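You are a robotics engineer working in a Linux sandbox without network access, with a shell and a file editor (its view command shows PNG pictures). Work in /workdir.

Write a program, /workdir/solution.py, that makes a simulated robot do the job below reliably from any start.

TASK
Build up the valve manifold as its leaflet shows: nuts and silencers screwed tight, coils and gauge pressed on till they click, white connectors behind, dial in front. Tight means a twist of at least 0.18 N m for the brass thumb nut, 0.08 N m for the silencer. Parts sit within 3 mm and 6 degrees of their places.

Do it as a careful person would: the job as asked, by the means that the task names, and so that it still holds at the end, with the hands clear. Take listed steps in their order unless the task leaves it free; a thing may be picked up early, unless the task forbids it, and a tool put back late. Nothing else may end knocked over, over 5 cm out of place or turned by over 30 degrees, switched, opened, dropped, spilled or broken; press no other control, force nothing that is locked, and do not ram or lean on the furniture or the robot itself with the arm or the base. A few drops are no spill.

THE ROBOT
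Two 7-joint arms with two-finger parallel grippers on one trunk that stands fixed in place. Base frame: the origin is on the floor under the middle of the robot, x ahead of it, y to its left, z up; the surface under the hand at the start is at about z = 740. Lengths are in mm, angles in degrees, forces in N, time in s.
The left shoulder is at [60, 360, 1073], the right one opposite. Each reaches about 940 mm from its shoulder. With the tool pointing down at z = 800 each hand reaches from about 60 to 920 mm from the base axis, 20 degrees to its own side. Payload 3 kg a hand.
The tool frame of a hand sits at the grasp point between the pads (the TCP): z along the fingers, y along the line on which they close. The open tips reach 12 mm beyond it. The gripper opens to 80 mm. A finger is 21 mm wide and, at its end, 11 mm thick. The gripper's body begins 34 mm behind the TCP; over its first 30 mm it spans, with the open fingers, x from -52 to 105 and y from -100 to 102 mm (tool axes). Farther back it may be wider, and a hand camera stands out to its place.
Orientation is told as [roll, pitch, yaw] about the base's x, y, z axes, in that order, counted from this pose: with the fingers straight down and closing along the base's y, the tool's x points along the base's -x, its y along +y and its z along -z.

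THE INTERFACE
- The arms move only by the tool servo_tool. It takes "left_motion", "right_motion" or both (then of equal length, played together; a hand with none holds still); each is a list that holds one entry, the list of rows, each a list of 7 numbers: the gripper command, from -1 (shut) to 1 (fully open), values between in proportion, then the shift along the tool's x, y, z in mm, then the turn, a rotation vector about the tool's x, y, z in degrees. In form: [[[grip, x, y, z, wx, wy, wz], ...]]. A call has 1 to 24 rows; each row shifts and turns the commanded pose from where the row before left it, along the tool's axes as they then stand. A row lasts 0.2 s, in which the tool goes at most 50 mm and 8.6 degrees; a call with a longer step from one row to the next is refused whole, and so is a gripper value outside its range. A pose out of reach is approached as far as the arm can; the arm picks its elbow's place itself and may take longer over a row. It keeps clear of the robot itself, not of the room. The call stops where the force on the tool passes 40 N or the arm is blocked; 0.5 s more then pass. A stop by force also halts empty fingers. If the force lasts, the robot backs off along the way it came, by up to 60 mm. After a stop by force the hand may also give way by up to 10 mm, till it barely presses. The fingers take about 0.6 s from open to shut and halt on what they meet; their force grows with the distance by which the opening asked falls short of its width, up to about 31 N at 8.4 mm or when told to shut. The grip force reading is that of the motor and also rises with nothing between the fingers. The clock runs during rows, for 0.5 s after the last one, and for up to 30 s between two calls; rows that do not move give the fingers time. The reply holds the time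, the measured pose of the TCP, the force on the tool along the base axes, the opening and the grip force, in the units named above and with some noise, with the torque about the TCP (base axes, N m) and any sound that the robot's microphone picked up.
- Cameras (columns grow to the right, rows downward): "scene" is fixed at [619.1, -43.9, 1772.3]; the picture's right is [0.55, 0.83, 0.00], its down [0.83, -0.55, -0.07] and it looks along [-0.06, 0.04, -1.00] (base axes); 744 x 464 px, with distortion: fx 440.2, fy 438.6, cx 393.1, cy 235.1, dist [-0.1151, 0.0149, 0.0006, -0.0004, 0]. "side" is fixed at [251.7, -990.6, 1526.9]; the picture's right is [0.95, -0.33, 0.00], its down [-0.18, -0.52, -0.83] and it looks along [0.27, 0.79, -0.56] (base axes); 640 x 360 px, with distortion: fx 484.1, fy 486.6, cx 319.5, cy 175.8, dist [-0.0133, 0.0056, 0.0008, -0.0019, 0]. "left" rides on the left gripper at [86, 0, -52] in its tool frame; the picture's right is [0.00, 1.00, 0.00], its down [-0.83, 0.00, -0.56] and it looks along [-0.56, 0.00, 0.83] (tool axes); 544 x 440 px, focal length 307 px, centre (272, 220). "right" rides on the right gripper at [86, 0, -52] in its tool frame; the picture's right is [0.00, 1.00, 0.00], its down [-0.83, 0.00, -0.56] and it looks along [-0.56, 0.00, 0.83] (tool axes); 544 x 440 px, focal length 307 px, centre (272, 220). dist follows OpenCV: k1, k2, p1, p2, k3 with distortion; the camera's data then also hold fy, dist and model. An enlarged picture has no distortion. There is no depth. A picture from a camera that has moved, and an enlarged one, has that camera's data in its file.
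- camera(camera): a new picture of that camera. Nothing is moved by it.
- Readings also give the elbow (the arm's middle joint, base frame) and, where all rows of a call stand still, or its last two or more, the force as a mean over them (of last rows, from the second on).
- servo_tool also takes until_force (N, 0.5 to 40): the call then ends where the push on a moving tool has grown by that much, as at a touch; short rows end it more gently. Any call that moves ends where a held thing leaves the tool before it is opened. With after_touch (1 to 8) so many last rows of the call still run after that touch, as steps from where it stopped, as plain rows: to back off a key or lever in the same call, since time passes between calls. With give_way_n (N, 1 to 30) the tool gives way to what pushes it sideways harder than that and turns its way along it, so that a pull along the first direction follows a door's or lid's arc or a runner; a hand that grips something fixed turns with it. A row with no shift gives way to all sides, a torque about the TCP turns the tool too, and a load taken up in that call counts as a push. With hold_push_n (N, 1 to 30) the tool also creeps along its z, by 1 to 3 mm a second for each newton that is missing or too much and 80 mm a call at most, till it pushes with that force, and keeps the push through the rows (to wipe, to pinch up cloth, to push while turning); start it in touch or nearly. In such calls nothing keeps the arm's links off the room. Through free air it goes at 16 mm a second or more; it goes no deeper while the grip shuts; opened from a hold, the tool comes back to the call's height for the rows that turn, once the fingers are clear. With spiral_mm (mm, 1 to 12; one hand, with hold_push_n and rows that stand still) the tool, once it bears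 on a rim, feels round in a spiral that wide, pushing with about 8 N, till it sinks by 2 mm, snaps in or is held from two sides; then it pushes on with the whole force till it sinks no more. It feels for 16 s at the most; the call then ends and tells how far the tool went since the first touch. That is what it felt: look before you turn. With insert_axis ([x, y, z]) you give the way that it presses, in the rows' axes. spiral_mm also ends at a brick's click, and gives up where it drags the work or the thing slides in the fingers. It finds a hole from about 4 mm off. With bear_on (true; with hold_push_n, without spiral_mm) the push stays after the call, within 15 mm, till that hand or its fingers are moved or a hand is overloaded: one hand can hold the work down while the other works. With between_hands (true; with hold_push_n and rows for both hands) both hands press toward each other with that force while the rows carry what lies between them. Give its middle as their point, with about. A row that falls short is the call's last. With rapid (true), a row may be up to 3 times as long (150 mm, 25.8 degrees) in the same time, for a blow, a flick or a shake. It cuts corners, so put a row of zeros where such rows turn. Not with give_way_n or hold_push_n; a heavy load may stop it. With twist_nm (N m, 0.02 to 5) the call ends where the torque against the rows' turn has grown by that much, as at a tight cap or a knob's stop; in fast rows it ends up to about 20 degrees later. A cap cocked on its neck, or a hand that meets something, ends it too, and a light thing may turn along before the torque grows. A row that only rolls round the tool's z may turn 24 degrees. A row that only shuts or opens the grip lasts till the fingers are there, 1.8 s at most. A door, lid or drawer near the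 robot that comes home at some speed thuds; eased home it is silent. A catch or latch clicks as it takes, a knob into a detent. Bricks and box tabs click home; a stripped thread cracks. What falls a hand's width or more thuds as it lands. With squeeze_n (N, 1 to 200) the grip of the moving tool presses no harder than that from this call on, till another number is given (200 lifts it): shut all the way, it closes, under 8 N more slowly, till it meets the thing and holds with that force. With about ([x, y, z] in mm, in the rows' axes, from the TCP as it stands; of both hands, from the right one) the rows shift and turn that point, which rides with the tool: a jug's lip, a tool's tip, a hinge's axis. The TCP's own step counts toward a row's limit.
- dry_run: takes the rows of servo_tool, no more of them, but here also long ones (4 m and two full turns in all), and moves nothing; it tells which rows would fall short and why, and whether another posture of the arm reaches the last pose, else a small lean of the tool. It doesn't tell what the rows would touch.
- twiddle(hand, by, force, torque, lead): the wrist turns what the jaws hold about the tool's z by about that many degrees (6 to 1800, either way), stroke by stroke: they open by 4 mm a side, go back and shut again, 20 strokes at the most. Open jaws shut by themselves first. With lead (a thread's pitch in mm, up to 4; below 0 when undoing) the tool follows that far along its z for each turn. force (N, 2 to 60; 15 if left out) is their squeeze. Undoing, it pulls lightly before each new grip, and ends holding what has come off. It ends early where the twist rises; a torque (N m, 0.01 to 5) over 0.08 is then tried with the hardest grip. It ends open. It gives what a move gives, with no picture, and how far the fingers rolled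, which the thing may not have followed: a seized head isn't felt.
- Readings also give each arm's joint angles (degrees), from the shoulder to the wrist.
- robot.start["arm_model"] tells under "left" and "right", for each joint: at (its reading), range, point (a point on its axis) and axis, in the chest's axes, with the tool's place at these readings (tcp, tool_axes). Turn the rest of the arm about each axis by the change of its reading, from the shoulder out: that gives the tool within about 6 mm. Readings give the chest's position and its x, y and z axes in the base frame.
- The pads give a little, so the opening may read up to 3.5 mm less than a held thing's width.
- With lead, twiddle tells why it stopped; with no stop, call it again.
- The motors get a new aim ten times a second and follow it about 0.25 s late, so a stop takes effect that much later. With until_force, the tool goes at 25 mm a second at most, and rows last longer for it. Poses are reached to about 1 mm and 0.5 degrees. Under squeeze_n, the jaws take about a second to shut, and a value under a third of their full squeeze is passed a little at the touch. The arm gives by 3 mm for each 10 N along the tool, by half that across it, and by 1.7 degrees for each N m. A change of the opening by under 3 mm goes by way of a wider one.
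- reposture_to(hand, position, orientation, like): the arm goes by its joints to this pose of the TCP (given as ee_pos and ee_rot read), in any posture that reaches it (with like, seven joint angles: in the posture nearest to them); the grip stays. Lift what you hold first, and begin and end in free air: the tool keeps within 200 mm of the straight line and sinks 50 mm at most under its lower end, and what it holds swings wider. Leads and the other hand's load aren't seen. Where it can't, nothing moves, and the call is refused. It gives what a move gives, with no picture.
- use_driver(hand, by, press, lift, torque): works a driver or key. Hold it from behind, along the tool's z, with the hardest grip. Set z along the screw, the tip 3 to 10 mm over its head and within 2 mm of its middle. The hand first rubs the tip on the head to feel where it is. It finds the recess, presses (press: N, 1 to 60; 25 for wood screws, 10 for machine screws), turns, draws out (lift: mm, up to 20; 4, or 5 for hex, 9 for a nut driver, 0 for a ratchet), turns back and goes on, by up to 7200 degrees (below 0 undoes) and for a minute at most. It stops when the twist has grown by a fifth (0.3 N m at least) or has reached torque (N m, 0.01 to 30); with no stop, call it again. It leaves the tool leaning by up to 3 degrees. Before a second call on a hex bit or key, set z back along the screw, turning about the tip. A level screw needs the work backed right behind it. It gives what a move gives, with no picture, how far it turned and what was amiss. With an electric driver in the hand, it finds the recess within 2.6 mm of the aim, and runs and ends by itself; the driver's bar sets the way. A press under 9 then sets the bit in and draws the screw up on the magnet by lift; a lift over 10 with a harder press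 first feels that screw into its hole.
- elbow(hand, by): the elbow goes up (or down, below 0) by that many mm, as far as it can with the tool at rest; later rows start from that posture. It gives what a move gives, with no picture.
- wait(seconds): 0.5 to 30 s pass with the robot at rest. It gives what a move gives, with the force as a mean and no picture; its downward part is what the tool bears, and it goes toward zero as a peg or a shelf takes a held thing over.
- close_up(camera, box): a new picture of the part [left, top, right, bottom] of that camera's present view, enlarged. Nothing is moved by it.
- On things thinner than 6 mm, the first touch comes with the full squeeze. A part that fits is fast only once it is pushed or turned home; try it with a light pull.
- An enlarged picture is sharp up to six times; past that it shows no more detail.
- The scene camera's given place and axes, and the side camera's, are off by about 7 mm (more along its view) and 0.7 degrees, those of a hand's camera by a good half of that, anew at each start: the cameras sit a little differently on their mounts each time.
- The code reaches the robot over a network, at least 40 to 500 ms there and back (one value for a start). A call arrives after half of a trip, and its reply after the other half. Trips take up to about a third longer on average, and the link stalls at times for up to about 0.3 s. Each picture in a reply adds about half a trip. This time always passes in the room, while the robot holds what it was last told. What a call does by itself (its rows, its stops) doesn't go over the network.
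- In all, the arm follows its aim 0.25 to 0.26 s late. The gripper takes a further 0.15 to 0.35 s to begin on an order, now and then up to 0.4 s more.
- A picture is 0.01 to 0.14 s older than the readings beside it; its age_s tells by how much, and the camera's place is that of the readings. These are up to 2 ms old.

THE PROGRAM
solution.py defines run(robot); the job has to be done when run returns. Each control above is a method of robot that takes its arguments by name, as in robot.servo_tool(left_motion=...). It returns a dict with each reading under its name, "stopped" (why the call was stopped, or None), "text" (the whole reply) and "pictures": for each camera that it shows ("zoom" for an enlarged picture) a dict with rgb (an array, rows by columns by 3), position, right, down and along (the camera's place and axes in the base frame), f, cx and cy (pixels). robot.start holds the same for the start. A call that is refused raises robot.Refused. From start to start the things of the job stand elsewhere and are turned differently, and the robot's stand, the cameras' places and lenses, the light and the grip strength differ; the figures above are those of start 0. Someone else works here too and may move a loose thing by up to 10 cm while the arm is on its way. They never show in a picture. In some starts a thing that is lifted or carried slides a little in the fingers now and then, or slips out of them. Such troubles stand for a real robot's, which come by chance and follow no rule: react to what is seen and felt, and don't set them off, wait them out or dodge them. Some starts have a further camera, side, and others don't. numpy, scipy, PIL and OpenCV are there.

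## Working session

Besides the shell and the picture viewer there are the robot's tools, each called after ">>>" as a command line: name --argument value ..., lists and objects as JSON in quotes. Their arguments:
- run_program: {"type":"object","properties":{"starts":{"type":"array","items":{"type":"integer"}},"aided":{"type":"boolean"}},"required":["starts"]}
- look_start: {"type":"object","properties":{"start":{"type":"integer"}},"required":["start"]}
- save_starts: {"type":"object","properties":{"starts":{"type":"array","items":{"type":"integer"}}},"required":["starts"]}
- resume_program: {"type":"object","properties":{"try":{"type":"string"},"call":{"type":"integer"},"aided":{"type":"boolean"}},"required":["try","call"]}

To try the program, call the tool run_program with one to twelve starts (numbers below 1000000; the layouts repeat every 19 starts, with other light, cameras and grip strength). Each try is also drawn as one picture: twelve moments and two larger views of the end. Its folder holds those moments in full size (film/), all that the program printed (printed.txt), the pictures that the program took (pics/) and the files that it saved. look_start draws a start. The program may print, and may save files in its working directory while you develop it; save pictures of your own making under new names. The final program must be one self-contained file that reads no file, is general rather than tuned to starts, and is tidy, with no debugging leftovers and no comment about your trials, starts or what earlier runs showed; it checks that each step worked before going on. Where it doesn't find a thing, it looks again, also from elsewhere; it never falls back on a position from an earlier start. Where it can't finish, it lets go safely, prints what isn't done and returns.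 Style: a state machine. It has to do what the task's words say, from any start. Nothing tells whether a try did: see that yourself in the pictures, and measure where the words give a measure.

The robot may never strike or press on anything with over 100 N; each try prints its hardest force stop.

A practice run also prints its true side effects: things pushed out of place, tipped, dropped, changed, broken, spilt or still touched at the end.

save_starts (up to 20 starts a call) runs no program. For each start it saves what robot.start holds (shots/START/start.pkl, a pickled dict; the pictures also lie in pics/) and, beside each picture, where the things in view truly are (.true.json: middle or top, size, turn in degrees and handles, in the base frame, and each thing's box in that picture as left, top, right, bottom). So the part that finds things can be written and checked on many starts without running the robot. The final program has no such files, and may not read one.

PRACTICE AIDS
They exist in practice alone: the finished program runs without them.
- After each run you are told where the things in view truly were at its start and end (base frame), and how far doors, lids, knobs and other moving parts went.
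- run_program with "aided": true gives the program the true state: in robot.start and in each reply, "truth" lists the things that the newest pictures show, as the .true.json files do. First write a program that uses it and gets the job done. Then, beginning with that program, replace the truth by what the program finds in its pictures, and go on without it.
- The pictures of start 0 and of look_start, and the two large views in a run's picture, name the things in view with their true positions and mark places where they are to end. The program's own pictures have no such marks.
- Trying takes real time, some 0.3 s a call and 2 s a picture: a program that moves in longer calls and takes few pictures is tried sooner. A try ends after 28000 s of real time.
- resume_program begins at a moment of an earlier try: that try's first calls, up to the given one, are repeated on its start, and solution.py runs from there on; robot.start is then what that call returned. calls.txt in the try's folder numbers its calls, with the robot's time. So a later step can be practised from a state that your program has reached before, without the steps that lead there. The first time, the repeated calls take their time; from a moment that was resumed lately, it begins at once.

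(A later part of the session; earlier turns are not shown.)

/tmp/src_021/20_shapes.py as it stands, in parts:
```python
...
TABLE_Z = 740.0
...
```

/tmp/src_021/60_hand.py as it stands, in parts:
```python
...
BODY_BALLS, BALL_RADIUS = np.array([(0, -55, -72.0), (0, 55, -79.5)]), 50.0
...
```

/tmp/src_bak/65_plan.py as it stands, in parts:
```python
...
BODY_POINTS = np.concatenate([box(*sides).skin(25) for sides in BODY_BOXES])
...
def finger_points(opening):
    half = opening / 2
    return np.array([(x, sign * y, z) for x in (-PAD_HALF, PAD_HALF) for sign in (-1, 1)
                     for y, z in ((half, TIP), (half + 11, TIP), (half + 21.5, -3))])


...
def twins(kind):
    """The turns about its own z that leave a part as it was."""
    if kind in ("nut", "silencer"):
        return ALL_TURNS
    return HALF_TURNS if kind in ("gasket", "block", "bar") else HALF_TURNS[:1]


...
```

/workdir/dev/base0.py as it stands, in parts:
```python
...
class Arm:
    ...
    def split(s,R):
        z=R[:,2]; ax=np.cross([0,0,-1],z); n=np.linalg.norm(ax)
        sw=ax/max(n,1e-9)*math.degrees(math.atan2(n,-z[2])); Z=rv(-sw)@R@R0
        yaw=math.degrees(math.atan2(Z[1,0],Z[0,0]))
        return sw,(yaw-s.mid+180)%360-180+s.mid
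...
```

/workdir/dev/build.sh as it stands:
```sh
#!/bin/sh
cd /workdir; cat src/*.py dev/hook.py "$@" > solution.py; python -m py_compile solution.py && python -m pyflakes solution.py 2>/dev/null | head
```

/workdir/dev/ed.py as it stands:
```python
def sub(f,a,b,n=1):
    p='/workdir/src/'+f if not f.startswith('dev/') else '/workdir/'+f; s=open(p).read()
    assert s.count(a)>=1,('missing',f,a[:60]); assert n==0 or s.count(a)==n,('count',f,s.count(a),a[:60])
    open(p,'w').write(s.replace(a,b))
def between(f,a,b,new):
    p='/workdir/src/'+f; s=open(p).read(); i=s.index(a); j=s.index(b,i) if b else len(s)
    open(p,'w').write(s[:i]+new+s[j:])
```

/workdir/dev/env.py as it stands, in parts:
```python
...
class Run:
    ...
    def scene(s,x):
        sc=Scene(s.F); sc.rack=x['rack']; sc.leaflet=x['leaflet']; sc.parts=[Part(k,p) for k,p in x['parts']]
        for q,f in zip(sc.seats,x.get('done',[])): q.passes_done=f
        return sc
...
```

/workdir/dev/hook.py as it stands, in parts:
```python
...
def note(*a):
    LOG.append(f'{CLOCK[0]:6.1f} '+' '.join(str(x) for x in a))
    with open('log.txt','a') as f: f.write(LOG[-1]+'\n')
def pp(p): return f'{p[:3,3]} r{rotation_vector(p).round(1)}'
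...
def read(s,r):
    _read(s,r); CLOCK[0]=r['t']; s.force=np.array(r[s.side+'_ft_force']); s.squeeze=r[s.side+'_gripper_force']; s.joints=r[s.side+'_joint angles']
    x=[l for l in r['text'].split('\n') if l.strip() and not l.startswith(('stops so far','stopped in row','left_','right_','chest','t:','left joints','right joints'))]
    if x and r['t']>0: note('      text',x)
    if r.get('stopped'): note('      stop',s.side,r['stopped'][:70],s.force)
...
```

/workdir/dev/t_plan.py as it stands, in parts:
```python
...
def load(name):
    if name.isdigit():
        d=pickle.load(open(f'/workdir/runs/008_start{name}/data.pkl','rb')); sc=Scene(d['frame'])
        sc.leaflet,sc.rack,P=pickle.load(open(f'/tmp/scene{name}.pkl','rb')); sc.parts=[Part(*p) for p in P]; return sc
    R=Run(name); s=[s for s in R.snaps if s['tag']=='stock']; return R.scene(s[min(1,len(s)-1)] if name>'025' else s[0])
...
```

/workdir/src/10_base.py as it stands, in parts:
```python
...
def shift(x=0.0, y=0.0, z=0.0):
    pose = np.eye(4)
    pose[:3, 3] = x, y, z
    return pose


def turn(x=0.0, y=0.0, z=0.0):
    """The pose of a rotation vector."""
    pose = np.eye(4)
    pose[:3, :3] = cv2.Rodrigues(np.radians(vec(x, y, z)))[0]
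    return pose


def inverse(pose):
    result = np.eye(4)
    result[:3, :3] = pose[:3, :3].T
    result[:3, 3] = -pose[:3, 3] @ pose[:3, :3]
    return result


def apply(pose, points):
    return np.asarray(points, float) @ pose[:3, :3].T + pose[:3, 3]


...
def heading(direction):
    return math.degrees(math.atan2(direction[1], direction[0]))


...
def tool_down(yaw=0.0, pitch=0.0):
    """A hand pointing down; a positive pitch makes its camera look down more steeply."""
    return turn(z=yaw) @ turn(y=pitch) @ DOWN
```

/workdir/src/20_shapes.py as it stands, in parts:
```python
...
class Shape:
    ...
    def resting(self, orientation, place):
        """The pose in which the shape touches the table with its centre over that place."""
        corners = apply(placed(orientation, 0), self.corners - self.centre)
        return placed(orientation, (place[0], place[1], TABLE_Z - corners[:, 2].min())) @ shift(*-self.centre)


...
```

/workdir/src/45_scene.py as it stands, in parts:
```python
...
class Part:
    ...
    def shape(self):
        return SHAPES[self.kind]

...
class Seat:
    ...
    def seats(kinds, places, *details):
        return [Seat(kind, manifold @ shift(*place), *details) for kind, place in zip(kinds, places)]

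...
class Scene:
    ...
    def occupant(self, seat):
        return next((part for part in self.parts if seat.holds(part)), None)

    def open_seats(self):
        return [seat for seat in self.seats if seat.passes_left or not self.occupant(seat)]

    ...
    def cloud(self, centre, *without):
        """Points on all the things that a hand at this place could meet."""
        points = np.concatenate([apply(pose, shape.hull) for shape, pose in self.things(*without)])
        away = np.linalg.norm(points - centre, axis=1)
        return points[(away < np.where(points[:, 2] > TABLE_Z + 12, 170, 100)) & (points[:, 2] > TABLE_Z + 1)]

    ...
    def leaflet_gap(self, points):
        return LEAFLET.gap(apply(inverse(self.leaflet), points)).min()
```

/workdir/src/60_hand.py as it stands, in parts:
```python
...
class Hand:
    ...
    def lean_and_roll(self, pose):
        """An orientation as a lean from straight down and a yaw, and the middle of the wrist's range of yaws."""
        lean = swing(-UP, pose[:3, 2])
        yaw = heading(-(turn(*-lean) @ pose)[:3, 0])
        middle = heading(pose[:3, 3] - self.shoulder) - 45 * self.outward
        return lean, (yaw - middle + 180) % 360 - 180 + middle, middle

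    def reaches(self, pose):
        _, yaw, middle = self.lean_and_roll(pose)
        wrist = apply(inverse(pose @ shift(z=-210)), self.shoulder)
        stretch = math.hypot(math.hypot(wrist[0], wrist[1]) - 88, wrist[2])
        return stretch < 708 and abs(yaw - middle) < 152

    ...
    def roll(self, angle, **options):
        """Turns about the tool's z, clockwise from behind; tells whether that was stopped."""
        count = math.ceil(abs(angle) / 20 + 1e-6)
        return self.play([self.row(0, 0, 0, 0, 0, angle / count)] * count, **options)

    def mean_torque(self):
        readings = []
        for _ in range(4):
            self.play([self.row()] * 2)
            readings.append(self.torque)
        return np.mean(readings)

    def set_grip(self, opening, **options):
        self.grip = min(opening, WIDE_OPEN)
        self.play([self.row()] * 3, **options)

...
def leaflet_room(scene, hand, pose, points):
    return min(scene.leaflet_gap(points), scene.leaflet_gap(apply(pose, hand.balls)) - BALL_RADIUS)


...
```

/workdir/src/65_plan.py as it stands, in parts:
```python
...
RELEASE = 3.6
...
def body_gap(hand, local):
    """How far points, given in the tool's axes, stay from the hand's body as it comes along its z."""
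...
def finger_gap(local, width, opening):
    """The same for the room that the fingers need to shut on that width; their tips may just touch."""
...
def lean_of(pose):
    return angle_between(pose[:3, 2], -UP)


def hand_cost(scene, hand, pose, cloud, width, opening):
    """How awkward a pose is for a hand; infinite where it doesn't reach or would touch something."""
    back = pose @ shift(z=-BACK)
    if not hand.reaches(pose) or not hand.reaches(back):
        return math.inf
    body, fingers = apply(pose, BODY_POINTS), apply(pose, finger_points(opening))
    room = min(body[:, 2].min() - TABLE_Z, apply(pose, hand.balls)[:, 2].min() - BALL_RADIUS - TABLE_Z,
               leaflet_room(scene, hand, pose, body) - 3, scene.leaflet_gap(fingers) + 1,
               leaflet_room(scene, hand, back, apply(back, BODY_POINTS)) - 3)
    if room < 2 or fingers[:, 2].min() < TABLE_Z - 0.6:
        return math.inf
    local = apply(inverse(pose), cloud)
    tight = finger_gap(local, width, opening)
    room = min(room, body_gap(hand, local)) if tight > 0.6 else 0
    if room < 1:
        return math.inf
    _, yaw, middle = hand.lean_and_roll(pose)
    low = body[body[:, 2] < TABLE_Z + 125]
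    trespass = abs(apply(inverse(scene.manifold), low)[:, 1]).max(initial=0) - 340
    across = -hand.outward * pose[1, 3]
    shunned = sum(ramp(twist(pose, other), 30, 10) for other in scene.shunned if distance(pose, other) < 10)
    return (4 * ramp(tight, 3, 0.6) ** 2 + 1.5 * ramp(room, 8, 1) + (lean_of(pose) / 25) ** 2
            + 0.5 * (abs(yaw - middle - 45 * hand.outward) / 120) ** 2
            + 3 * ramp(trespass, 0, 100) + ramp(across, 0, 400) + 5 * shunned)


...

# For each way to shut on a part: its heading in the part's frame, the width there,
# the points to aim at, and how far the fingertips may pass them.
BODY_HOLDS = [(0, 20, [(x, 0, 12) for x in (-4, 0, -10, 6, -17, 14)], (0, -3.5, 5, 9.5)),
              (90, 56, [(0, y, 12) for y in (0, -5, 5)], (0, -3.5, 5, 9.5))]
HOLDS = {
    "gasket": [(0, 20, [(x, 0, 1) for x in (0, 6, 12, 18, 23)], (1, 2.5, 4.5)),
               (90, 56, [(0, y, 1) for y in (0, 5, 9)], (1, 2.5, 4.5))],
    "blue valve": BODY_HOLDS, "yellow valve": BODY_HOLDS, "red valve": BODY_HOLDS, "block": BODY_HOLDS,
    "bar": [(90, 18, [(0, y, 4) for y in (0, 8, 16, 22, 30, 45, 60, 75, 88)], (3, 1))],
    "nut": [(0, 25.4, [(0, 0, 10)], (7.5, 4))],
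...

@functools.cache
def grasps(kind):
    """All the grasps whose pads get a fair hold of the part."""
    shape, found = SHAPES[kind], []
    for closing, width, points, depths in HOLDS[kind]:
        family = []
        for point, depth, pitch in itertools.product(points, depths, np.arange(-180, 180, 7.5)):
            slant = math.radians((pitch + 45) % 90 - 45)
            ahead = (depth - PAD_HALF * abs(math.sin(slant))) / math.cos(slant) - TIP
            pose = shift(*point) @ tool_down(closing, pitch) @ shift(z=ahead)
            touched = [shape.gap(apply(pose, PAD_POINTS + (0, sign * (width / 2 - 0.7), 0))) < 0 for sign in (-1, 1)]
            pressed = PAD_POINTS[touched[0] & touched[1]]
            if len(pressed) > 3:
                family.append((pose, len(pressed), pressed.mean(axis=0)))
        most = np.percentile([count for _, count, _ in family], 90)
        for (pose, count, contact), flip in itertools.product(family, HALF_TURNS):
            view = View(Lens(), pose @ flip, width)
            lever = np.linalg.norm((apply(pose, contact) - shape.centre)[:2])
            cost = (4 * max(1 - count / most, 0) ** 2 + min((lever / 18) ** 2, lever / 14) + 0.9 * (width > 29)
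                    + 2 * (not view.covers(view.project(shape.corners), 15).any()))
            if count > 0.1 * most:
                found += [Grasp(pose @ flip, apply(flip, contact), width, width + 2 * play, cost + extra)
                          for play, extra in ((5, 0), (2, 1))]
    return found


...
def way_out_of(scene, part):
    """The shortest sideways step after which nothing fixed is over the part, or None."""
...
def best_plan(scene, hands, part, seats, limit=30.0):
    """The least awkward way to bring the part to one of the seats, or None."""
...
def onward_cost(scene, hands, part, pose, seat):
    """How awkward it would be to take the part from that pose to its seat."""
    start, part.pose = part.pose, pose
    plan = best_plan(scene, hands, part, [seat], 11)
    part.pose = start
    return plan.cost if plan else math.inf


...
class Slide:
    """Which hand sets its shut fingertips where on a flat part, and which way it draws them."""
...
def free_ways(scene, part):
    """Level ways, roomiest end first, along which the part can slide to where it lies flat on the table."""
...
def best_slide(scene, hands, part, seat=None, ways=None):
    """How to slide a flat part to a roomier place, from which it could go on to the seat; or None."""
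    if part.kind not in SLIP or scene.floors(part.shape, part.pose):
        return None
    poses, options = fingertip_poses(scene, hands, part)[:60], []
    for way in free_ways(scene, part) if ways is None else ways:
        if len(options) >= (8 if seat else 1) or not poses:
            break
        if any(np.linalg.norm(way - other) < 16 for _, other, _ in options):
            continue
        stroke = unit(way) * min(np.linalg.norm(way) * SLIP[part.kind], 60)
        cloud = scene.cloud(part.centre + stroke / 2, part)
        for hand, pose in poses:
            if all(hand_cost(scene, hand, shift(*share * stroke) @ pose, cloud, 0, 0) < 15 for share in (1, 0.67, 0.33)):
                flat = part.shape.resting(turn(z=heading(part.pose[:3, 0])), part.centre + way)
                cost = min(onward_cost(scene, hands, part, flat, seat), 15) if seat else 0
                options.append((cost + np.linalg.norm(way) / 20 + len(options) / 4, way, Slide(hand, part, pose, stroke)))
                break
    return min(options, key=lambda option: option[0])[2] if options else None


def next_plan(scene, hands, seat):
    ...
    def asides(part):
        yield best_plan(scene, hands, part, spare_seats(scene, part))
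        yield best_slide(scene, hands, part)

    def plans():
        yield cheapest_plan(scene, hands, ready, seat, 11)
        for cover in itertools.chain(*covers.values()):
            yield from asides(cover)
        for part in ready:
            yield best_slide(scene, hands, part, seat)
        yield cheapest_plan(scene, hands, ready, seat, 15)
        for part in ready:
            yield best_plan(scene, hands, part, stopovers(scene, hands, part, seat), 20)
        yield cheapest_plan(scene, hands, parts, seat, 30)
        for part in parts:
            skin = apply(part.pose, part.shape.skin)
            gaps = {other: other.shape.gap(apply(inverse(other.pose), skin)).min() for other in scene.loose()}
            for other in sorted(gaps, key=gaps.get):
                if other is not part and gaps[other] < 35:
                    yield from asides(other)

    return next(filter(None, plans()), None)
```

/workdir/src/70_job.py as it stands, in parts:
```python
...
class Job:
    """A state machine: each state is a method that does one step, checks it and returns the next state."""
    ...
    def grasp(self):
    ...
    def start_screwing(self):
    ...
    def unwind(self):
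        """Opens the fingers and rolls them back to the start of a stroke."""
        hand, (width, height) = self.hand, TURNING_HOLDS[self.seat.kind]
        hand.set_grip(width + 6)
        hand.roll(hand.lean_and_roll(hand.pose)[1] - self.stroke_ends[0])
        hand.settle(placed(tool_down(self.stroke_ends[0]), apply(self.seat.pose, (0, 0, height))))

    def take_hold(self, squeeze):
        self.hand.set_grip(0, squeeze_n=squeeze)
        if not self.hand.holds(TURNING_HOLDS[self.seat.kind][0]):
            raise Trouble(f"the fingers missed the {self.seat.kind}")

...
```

```bash
cd /workdir; export OMP_NUM_THREADS=1; pkill -f t_plan.py; cat /tmp/p5.txt; python - <<'E'
exec(open('dev/ed.py').read())
sub('65_plan.py','''# For each way to shut on a part: its heading in the part's frame, the width there,
# the points to aim at, and how far the fingertips may pass them.
BODY_HOLDS = [(0, 20, [(x, 0, 12) for x in (-4, 0, -10, 6, -17, 14)], (0, -3.5, 5, 9.5)),
              (90, 56, [(0, y, 12) for y in (0, -5, 5)], (0, -3.5, 5, 9.5))]
HOLDS = {
    "gasket": [(0, 20, [(x, 0, 1) for x in (0, 6, 12, 18, 23)], (1, 2.5, 4.5)),
               (90, 56, [(0, y, 1) for y in (0, 5, 9)], (1, 2.5, 4.5))],''','''# For each way to shut on a part: the direction in the part's frame, the width there,
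# the points to aim at, and how far the fingertips may pass them.
ON_Y, ON_X = np.eye(4), turn(z=90)
BODY_HOLDS = [(ON_Y, 20, [(x, 0, 12) for x in (-4, 0, -10, 6, -17, 14)], (0, -3.5, 5, 9.5)),
              (ON_X, 56, [(0, y, 12) for y in (0, -5, 5)], (0, -3.5, 5, 9.5))]
HOLDS = {
    "gasket": [(ON_Y, 20, [(x, 0, 1) for x in (0, 6, 12, 18, 23)], (1, 2.5, 4.5)),
               (ON_X, 56, [(0, y, 1) for y in (0, 5, 9)], (1, 2.5, 4.5))],''')
between('65_plan.py','    "bar": [(90, 18','\n\n@functools.cache\ndef grasps','''    "bar": [(ON_X, 18, [(0, y, 4) for y in (0, 8, 16, 22, 30, 45, 60, 75, 88)], (3, 1))],
    "nut": [(ON_Y, 25.4, [(0, 0, 10)], (7.5, 4))],
    "coil": [(ON_Y, 22, [(x, 0, 12) for x in (0, -4, 4)], (0, -3.5, 5, 9.5)),
             (ON_X, 29.7, [(3.85, 0, 12)], (1, -2, 6))],
    "silencer": [(ON_Y, 21.8, [(0, 0, z) for z in (22, 16)], (6, 1, 10))],
    "gauge": [(ON_X, 20, [(0, 0, 30.3)], (4, -2, -8))]
    + [(turn(x=angle), 40, [(x, 0, 30.3) for x in (0, 3, -3, 6, -6)], (8, 4)) for angle in (0, -12, 12, -24, 24)],
}
''')
sub('65_plan.py','pose = shift(*point) @ tool_down(closing, pitch) @ shift(z=ahead)','pose = shift(*point) @ closing @ tool_down(0, pitch) @ shift(z=ahead)')
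E
python /tmp/g.py | head -8
cat > /tmp/g2.py <<'E'
exec(open('/workdir/dev/t_plan.py').read().split('def say')[0])
sc=load('5'); F=sc.manifold
part=[p for p in sc.parts if p.kind=='gasket'][3]; seat=sc.seats[3]
for s,p in zip(sc.seats,[p for p in sc.parts if p.kind=='gasket'][:3]): p.pose=s.pose.copy()
print(F[:3,3],part.centre,'wayout',way_out_of(sc,part))
near=sc.cloud(part.centre,part); far=sc.cloud(seat.pose[:3,3],part); res=[]
for g in grasps('gasket'):
  for tw in twins('gasket'):
    p=part.pose@tw@g.pose
    if lean_of(p)>56: continue
    for h in H:
        if not h.reaches(p): continue
        body=apply(p,BODY_POINTS); fg=apply(p,finger_points(g.opening)); l=apply(inverse(p),near)
        lr=leaflet_room(sc,h,p,body)
        if lr<5: continue
        res.append((round(fg[:,2].min()-TABLE_Z,1),round(finger_gap(l,g.width,g.opening),1),round(body_gap(h,l),1),round(sc.leaflet_gap(fg),1),round(lr),round(g.cost,1),h.side,g.width,g.opening,pp(g.pose),round(lean_of(p))))
res.sort(key=lambda r:-min(r[0]+.6,r[1]-.6,r[2]-1))
for r in res[:15]: print(*r)
E
python /tmp/g2.py
```

```text
    SLIDE gasket [13. -8.] lean 25 (12s)
    SLIDE gasket [ 0. 15.] lean 25 (24s)
    SLIDE gasket [ -0. -15.] lean 25 (24s)
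    SLIDE gasket [ 0. 15.] lean 25 (25s)
    SLIDE gasket [ -0. -15.] lean 25 (24s)
    SLIDE gasket [ 0. 15.] lean 25 (23s)
    SLIDE gasket [ -0. -15.] lean 25 (22s)
14 [659.93 -48.06 772.51] -0.08404341858213783 leaflet [234.   0. -32.] wayout [0. 0. 0.] covers [] []
   [3.6 0.9 1.4 1.3 1.4] ('left', 40, 50, '[-1.69  2.57 36.06] r[ -4.5 161.7 -34.4]', 28, True)
   [3.8 1.1 1.4 1.3 1.4] ('left', 40, 50, '[-2.76  4.19 39.72] r[ -4.5 161.7 -34.4]', 28, True)
   [3.8 1.2 1.4 1.3 1.4] ('left', 40, 50, '[ 0.24  4.19 39.72] r[ -4.5 161.7 -34.4]', 28, True)
  finite picks 596 places 1096 5704
True
   [inf 0.9 0.4 inf 0.4] ('right', 40, 50, '[-1.69  0.   36.61] r[  0. 165.   0.]', 15, True)
   [inf 0.9 0.4 inf 0.4] ('right', 40, 50, '[ 1.31  0.   36.61] r[  0. 165.   0.]', 15, True)
[610.04 -98.15 772.53] [817.12  33.02 743.13] wayout [0. 0. 0.]
0.9 2.2 -4.2 7.7 11 3.8 left 56 66 [-0.    0.55 15.64] r[-110.4  110.4   29.6] 19
1.0 2.2 -4.2 8.1 11 4.8 left 56 60 [-0.    0.55 15.64] r[-110.4  110.4   29.6] 19
-0.7 1.1 -4.2 6.7 10 2.6 left 56 66 [-0.    1.41 14.14] r[-110.4  110.4   29.6] 19
-0.6 1.1 -4.2 7.1 10 3.6 left 56 60 [-0.    1.41 14.14] r[-110.4  110.4   29.6] 19
-2.9 -2.0 -4.2 5.3 8 1.4 left 56 66 [-0.    2.57 12.14] r[-110.4  110.4   29.6] 19
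-2.8 -2.0 -4.2 5.7 8 2.4 left 56 60 [-0.    2.57 12.14] r[-110.4  110.4   29.6] 19
1.7 -1.1 -6.9 11.6 15 3.9 left 56 66 [-0.   -3.45 15.64] r[-110.4  110.4   29.6] 19
1.8 -0.9 -6.9 12.1 15 4.9 left 56 60 [-0.   -3.45 15.64] r[-110.4  110.4   29.6] 19
0.0 -1.1 -6.9 10.6 14 2.6 left 56 66 [-0.   -2.59 14.14] r[-110.4  110.4   29.6] 19
0.2 -0.9 -6.9 11.0 14 3.6 left 56 60 [-0.   -2.59 14.14] r[-110.4  110.4   29.6] 19
-2.1 -1.1 -6.9 9.2 12 1.4 left 56 66 [-0.   -1.43 12.14] r[-110.4  110.4   29.6] 19
-2.0 -0.9 -6.9 9.7 12 2.4 left 56 60 [-0.   -1.43 12.14] r[-110.4  110.4   29.6] 19
0.4 -6.2 -9.2 21.4 18 4.0 left 56 66 [ 0.   13.39 11.6 ] r[114.9 114.9 -22.9] 12
0.6 -6.2 -9.2 21.9 18 5.0 left 56 60 [ 0.   13.39 11.6 ] r[114.9 114.9 -22.9] 12
1.0 -4.8 -9.5 15.5 19 3.5 left 56 66 [-0.   -7.59 14.14] r[-110.4  110.4   29.6] 19
```

```bash
cd /workdir; export OMP_NUM_THREADS=1; python - <<'E'
exec(open('dev/ed.py').read())
sub('65_plan.py','''                cost = min(onward_cost(scene, hands, part, flat, seat), 15) if seat else 0
                options.append((cost + np.linalg.norm(way) / 20 + len(options) / 4, way, Slide(hand, part, pose, stroke)))
                break
    return min(options, key=lambda option: option[0])[2] if options else None
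''','''                cost = onward_cost(scene, hands, part, flat, seat) if seat else 0
                options.append((cost + np.linalg.norm(way) / 20 + len(options) / 4, way, Slide(hand, part, pose, stroke)))
                break
    cost, _, slide = min(options, key=lambda option: option[0], default=(math.inf, None, None))
    return slide if cost < math.inf else None
''')
sub('65_plan.py','len(options) >= (8 if seat else 1)','len(options) >= (14 if seat else 1)')
sub('65_plan.py','''                    yield from asides(other)

''','''                    yield from asides(other)
        for part in parts:
            yield from asides(part)

''')
E
cat > /tmp/g2.py <<'E'
exec(open('/workdir/dev/t_plan.py').read().split('def say')[0])
sc=load('5'); F=sc.manifold
part=[p for p in sc.parts if p.kind=='gasket'][3]; seat=sc.seats[3]
for s,p in zip(sc.seats,[p for p in sc.parts if p.kind=='gasket'][:3]): p.pose=s.pose.copy()
print([w[:2].round().tolist() for w in free_ways(sc,part)])
for y in (100,125,140,160,180,200,240):
  for x in (212,219):
    t=time.time(); part.pose=part.shape.resting(turn(z=heading(part.pose[:3,0])),apply(F,(x,y,0)))
    p=best_plan(sc,H,part,[seat],30); print(x,y,p and (round(p.cost,1),round(p.grasp.cost,1),p.grasp.opening,round(lean_of(p.pick))),round(time.time()-t,1))
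E
python /tmp/g2.py
```

```text
[[13.0, -8.0], [13.0, 7.0], [14.0, 14.0], [14.0, -14.0], [13.0, -22.0], [13.0, 22.0], [13.0, -48.0], [13.0, 48.0], [14.0, 53.0]]
212 100 None 3.8
219 100 None 2.6
212 125 None 3.0
219 125 None 2.8
212 140 None 3.1
219 140 None 2.7
212 160 None 3.0
219 160 (np.float64(18.5), np.float64(5.0), 60, 45) 2.7
212 180 None 3.2
219 180 None 2.9
212 200 None 3.1
219 200 None 3.1
212 240 (np.float64(6.0), np.float64(3.7), 66, 23) 1.8
219 240 None 3.1
```

```bash
cd /workdir; export OMP_NUM_THREADS=1; cat > dev/why.py <<'E'
def why(sc,part,seat,n=8):
    near=sc.cloud(part.centre,part); far=sc.cloud(seat.pose[:3,3],part); res=[]
    for g in grasps(part.kind):
      for tw in twins(part.kind):
        p=part.pose@tw@g.pose
        if lean_of(p)>56: continue
        for h in H:
            if not h.reaches(p): continue
            body=apply(p,BODY_POINTS); fg=apply(p,finger_points(g.opening)); l=apply(inverse(p),near)
            lr=leaflet_room(sc,h,p,body)
            if lr<-5: continue
            pl=min(hand_cost(sc,h,shift(z=seat.drop)@seat.pose@t@g.pose,far,g.width,g.width+RELEASE) for t in twins(part.kind))
            m=dict(table=fg[:,2].min()-TABLE_Z+.6,finger=finger_gap(l,g.width,g.opening)-.6,body=body_gap(h,l)-1,lf=sc.leaflet_gap(fg)-1,lb=lr-5,bt=min(body[:,2].min()-TABLE_Z,apply(p,h.balls)[:,2].min()-BALL_RADIUS-TABLE_Z)-2)
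            res.append((min(m.values())-3*(pl>99),{k:round(float(v),1) for k,v in m.items() if v<3},'place',round(pl,1),'g',round(g.cost,1),h.side,g.width,g.opening,pp(g.pose),round(lean_of(p))))
    res.sort(key=lambda r:-r[0])
    for r in res[:n]: print(*r[1:])
E
cat > /tmp/g2.py <<'E'
exec(open('/workdir/dev/t_plan.py').read().split('def say')[0]); exec(open('/workdir/dev/why.py').read())
sc=load('5'); F=sc.manifold
part=[p for p in sc.parts if p.kind=='gasket'][3]; seat=sc.seats[3]
for s,p in zip(sc.seats,[p for p in sc.parts if p.kind=='gasket'][:3]): p.pose=s.pose.copy()
for y in (145,200):
    part.pose=part.shape.resting(turn(z=heading(part.pose[:3,0])),apply(F,(219,y,0))); print(y); why(sc,part,seat,6)
E
python /tmp/g2.py
```

```text
145
{'table': 0.6, 'finger': -0.1, 'body': -0.7} place 4.5 g 4.0 right 56 66 [-0.   -5.91 15.91] r[-100.8 -100.8  -41.8] 45
{'table': 0.6, 'finger': 0.2, 'body': -0.7} place 4.5 g 5.0 right 56 60 [-0.   -5.91 15.91] r[-100.8 -100.8  -41.8] 45
{'table': 0.6, 'finger': 1.1, 'lf': -0.9, 'lb': 1.2} place 1.3 g 4.7 left 56 60 [-0.   -0.84 15.1 ] r[-114.9  114.9   22.9] 23
{'table': -0.9, 'finger': -0.1, 'body': -1.0, 'lf': 2.2} place 4.5 g 2.8 right 56 66 [-0.   -4.41 14.41] r[-100.8 -100.8  -41.8] 45
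{'table': -0.9, 'finger': 0.2, 'body': -1.0, 'lf': 2.6} place 4.5 g 3.8 right 56 60 [-0.   -4.41 14.41] r[-100.8 -100.8  -41.8] 45
{'table': 0.6, 'finger': 0.7, 'lf': -1.3, 'lb': 1.2} place 1.3 g 3.7 left 56 66 [-0.   -0.84 15.1 ] r[-114.9  114.9   22.9] 23
200
{'table': 0.6, 'finger': 2.0, 'lf': -0.9, 'lb': 1.2} place 1.3 g 4.7 left 56 60 [-0.   -0.84 15.1 ] r[-114.9  114.9   22.9] 23
{'table': 0.6, 'finger': 2.0, 'lf': -1.3, 'lb': 1.2} place 1.3 g 3.7 left 56 66 [-0.   -0.84 15.1 ] r[-114.9  114.9   22.9] 23
{'table': -0.9, 'finger': 2.0, 'lf': -2.0, 'lb': 0.2} place 1.3 g 3.1 left 56 60 [-0.   -0.22 13.6 ] r[-114.9  114.9   22.9] 23
{'table': -0.9, 'finger': 2.0, 'lf': -2.4, 'lb': 0.2} place 1.3 g 2.1 left 56 66 [-0.   -0.22 13.6 ] r[-114.9  114.9   22.9] 23
{'table': -0.9, 'finger': -2.6, 'lf': 2.3} place 2.2 g 2.7 left 56 66 [ 0.    5.22 13.6 ] r[114.9 114.9 -22.9] 22
{'table': -0.9, 'finger': -2.6, 'lf': 2.7} place 2.2 g 3.7 left 56 60 [ 0.    5.22 13.6 ] r[114.9 114.9 -22.9] 22
```

```bash
cd /workdir; export OMP_NUM_THREADS=1; python - <<'E'
exec(open('dev/ed.py').read())
sub('65_plan.py','scene.leaflet_gap(fingers) + 1,','scene.leaflet_gap(fingers) + 2.5,')
sub('65_plan.py','for y in (0, 5, 9)], (1, 2.5, 4.5))','for y in (0, 2.5, 5, 7.5, 10)], (1, 2.5, 4.5))')
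E
cat > dev/probe.py <<'E'


def probe(job):
    """dev: measure the twist at which each screwed part turns on, and how far it can go before cracking"""
    for seat in job.scene.seats:
        part=job.scene.occupant(seat)
        if not seat.torque or not part: continue
        job.seat,job.part=seat,part; seat.passes_done=len(seat.passes)-1
        job.start_screwing(); hand=job.hand; job.unwind(); idle=hand.mean_torque(); job.take_hold(200); out=[]; y0=hand.lean_and_roll(hand.pose)[1]
        for i in range(PROBE_STEPS):
            hand.roll(1.5); t=hand.mean_torque()-idle; out.append((round(y0-hand.lean_and_roll(hand.pose)[1],1),round(float(t),2)))
            if 'crack' in hand.sounds or t>1.5: break
        note('PROBE',seat.kind,out,hand.sounds); print('PROBE',seat.kind,[t for _,t in out],hand.sounds)
        hand.set_grip(hand.opening+6); seat.passes_done+=1
PROBE_STEPS=14
_finish=Job.finish
def finish(self):
    if not self.scene.open_seats():
        try: probe(self)
        except Exception: note(traceback.format_exc())
    return _finish(self)
Job.finish=finish
E
dev/build.sh dev/probe.py; timeout 500 python dev/t_plan.py 5 & timeout 500 python dev/t_plan.py 14 ; wait
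```

```text
    ASIDE bar 2.7 w18/28 lean 8,7 (6s)
    SLIDE gasket [14. 14.] lean 25 (16s)
    gasket 10.5 w56/66 lean 23,23 (3s)
    SLIDE gasket [-43.   0.] lean 25 (30s)
    red valve 8.5 w20/30 lean 30,30 (6s)
14 83s: ASIDE bar 2.7 w18/28 lean 8,7 (6s) | SLIDE gasket [-43.   0.] lean 25 (30s) | red valve 8.5 w20/30 lean 30,30 (6s) | [110]
    NO PLAN silencer
5 115s: SLIDE gasket [14. 14.] lean 25 (16s) | gasket 10.5 w56/66 lean 23,23 (3s) | [110] | NO PLAN silencer
```

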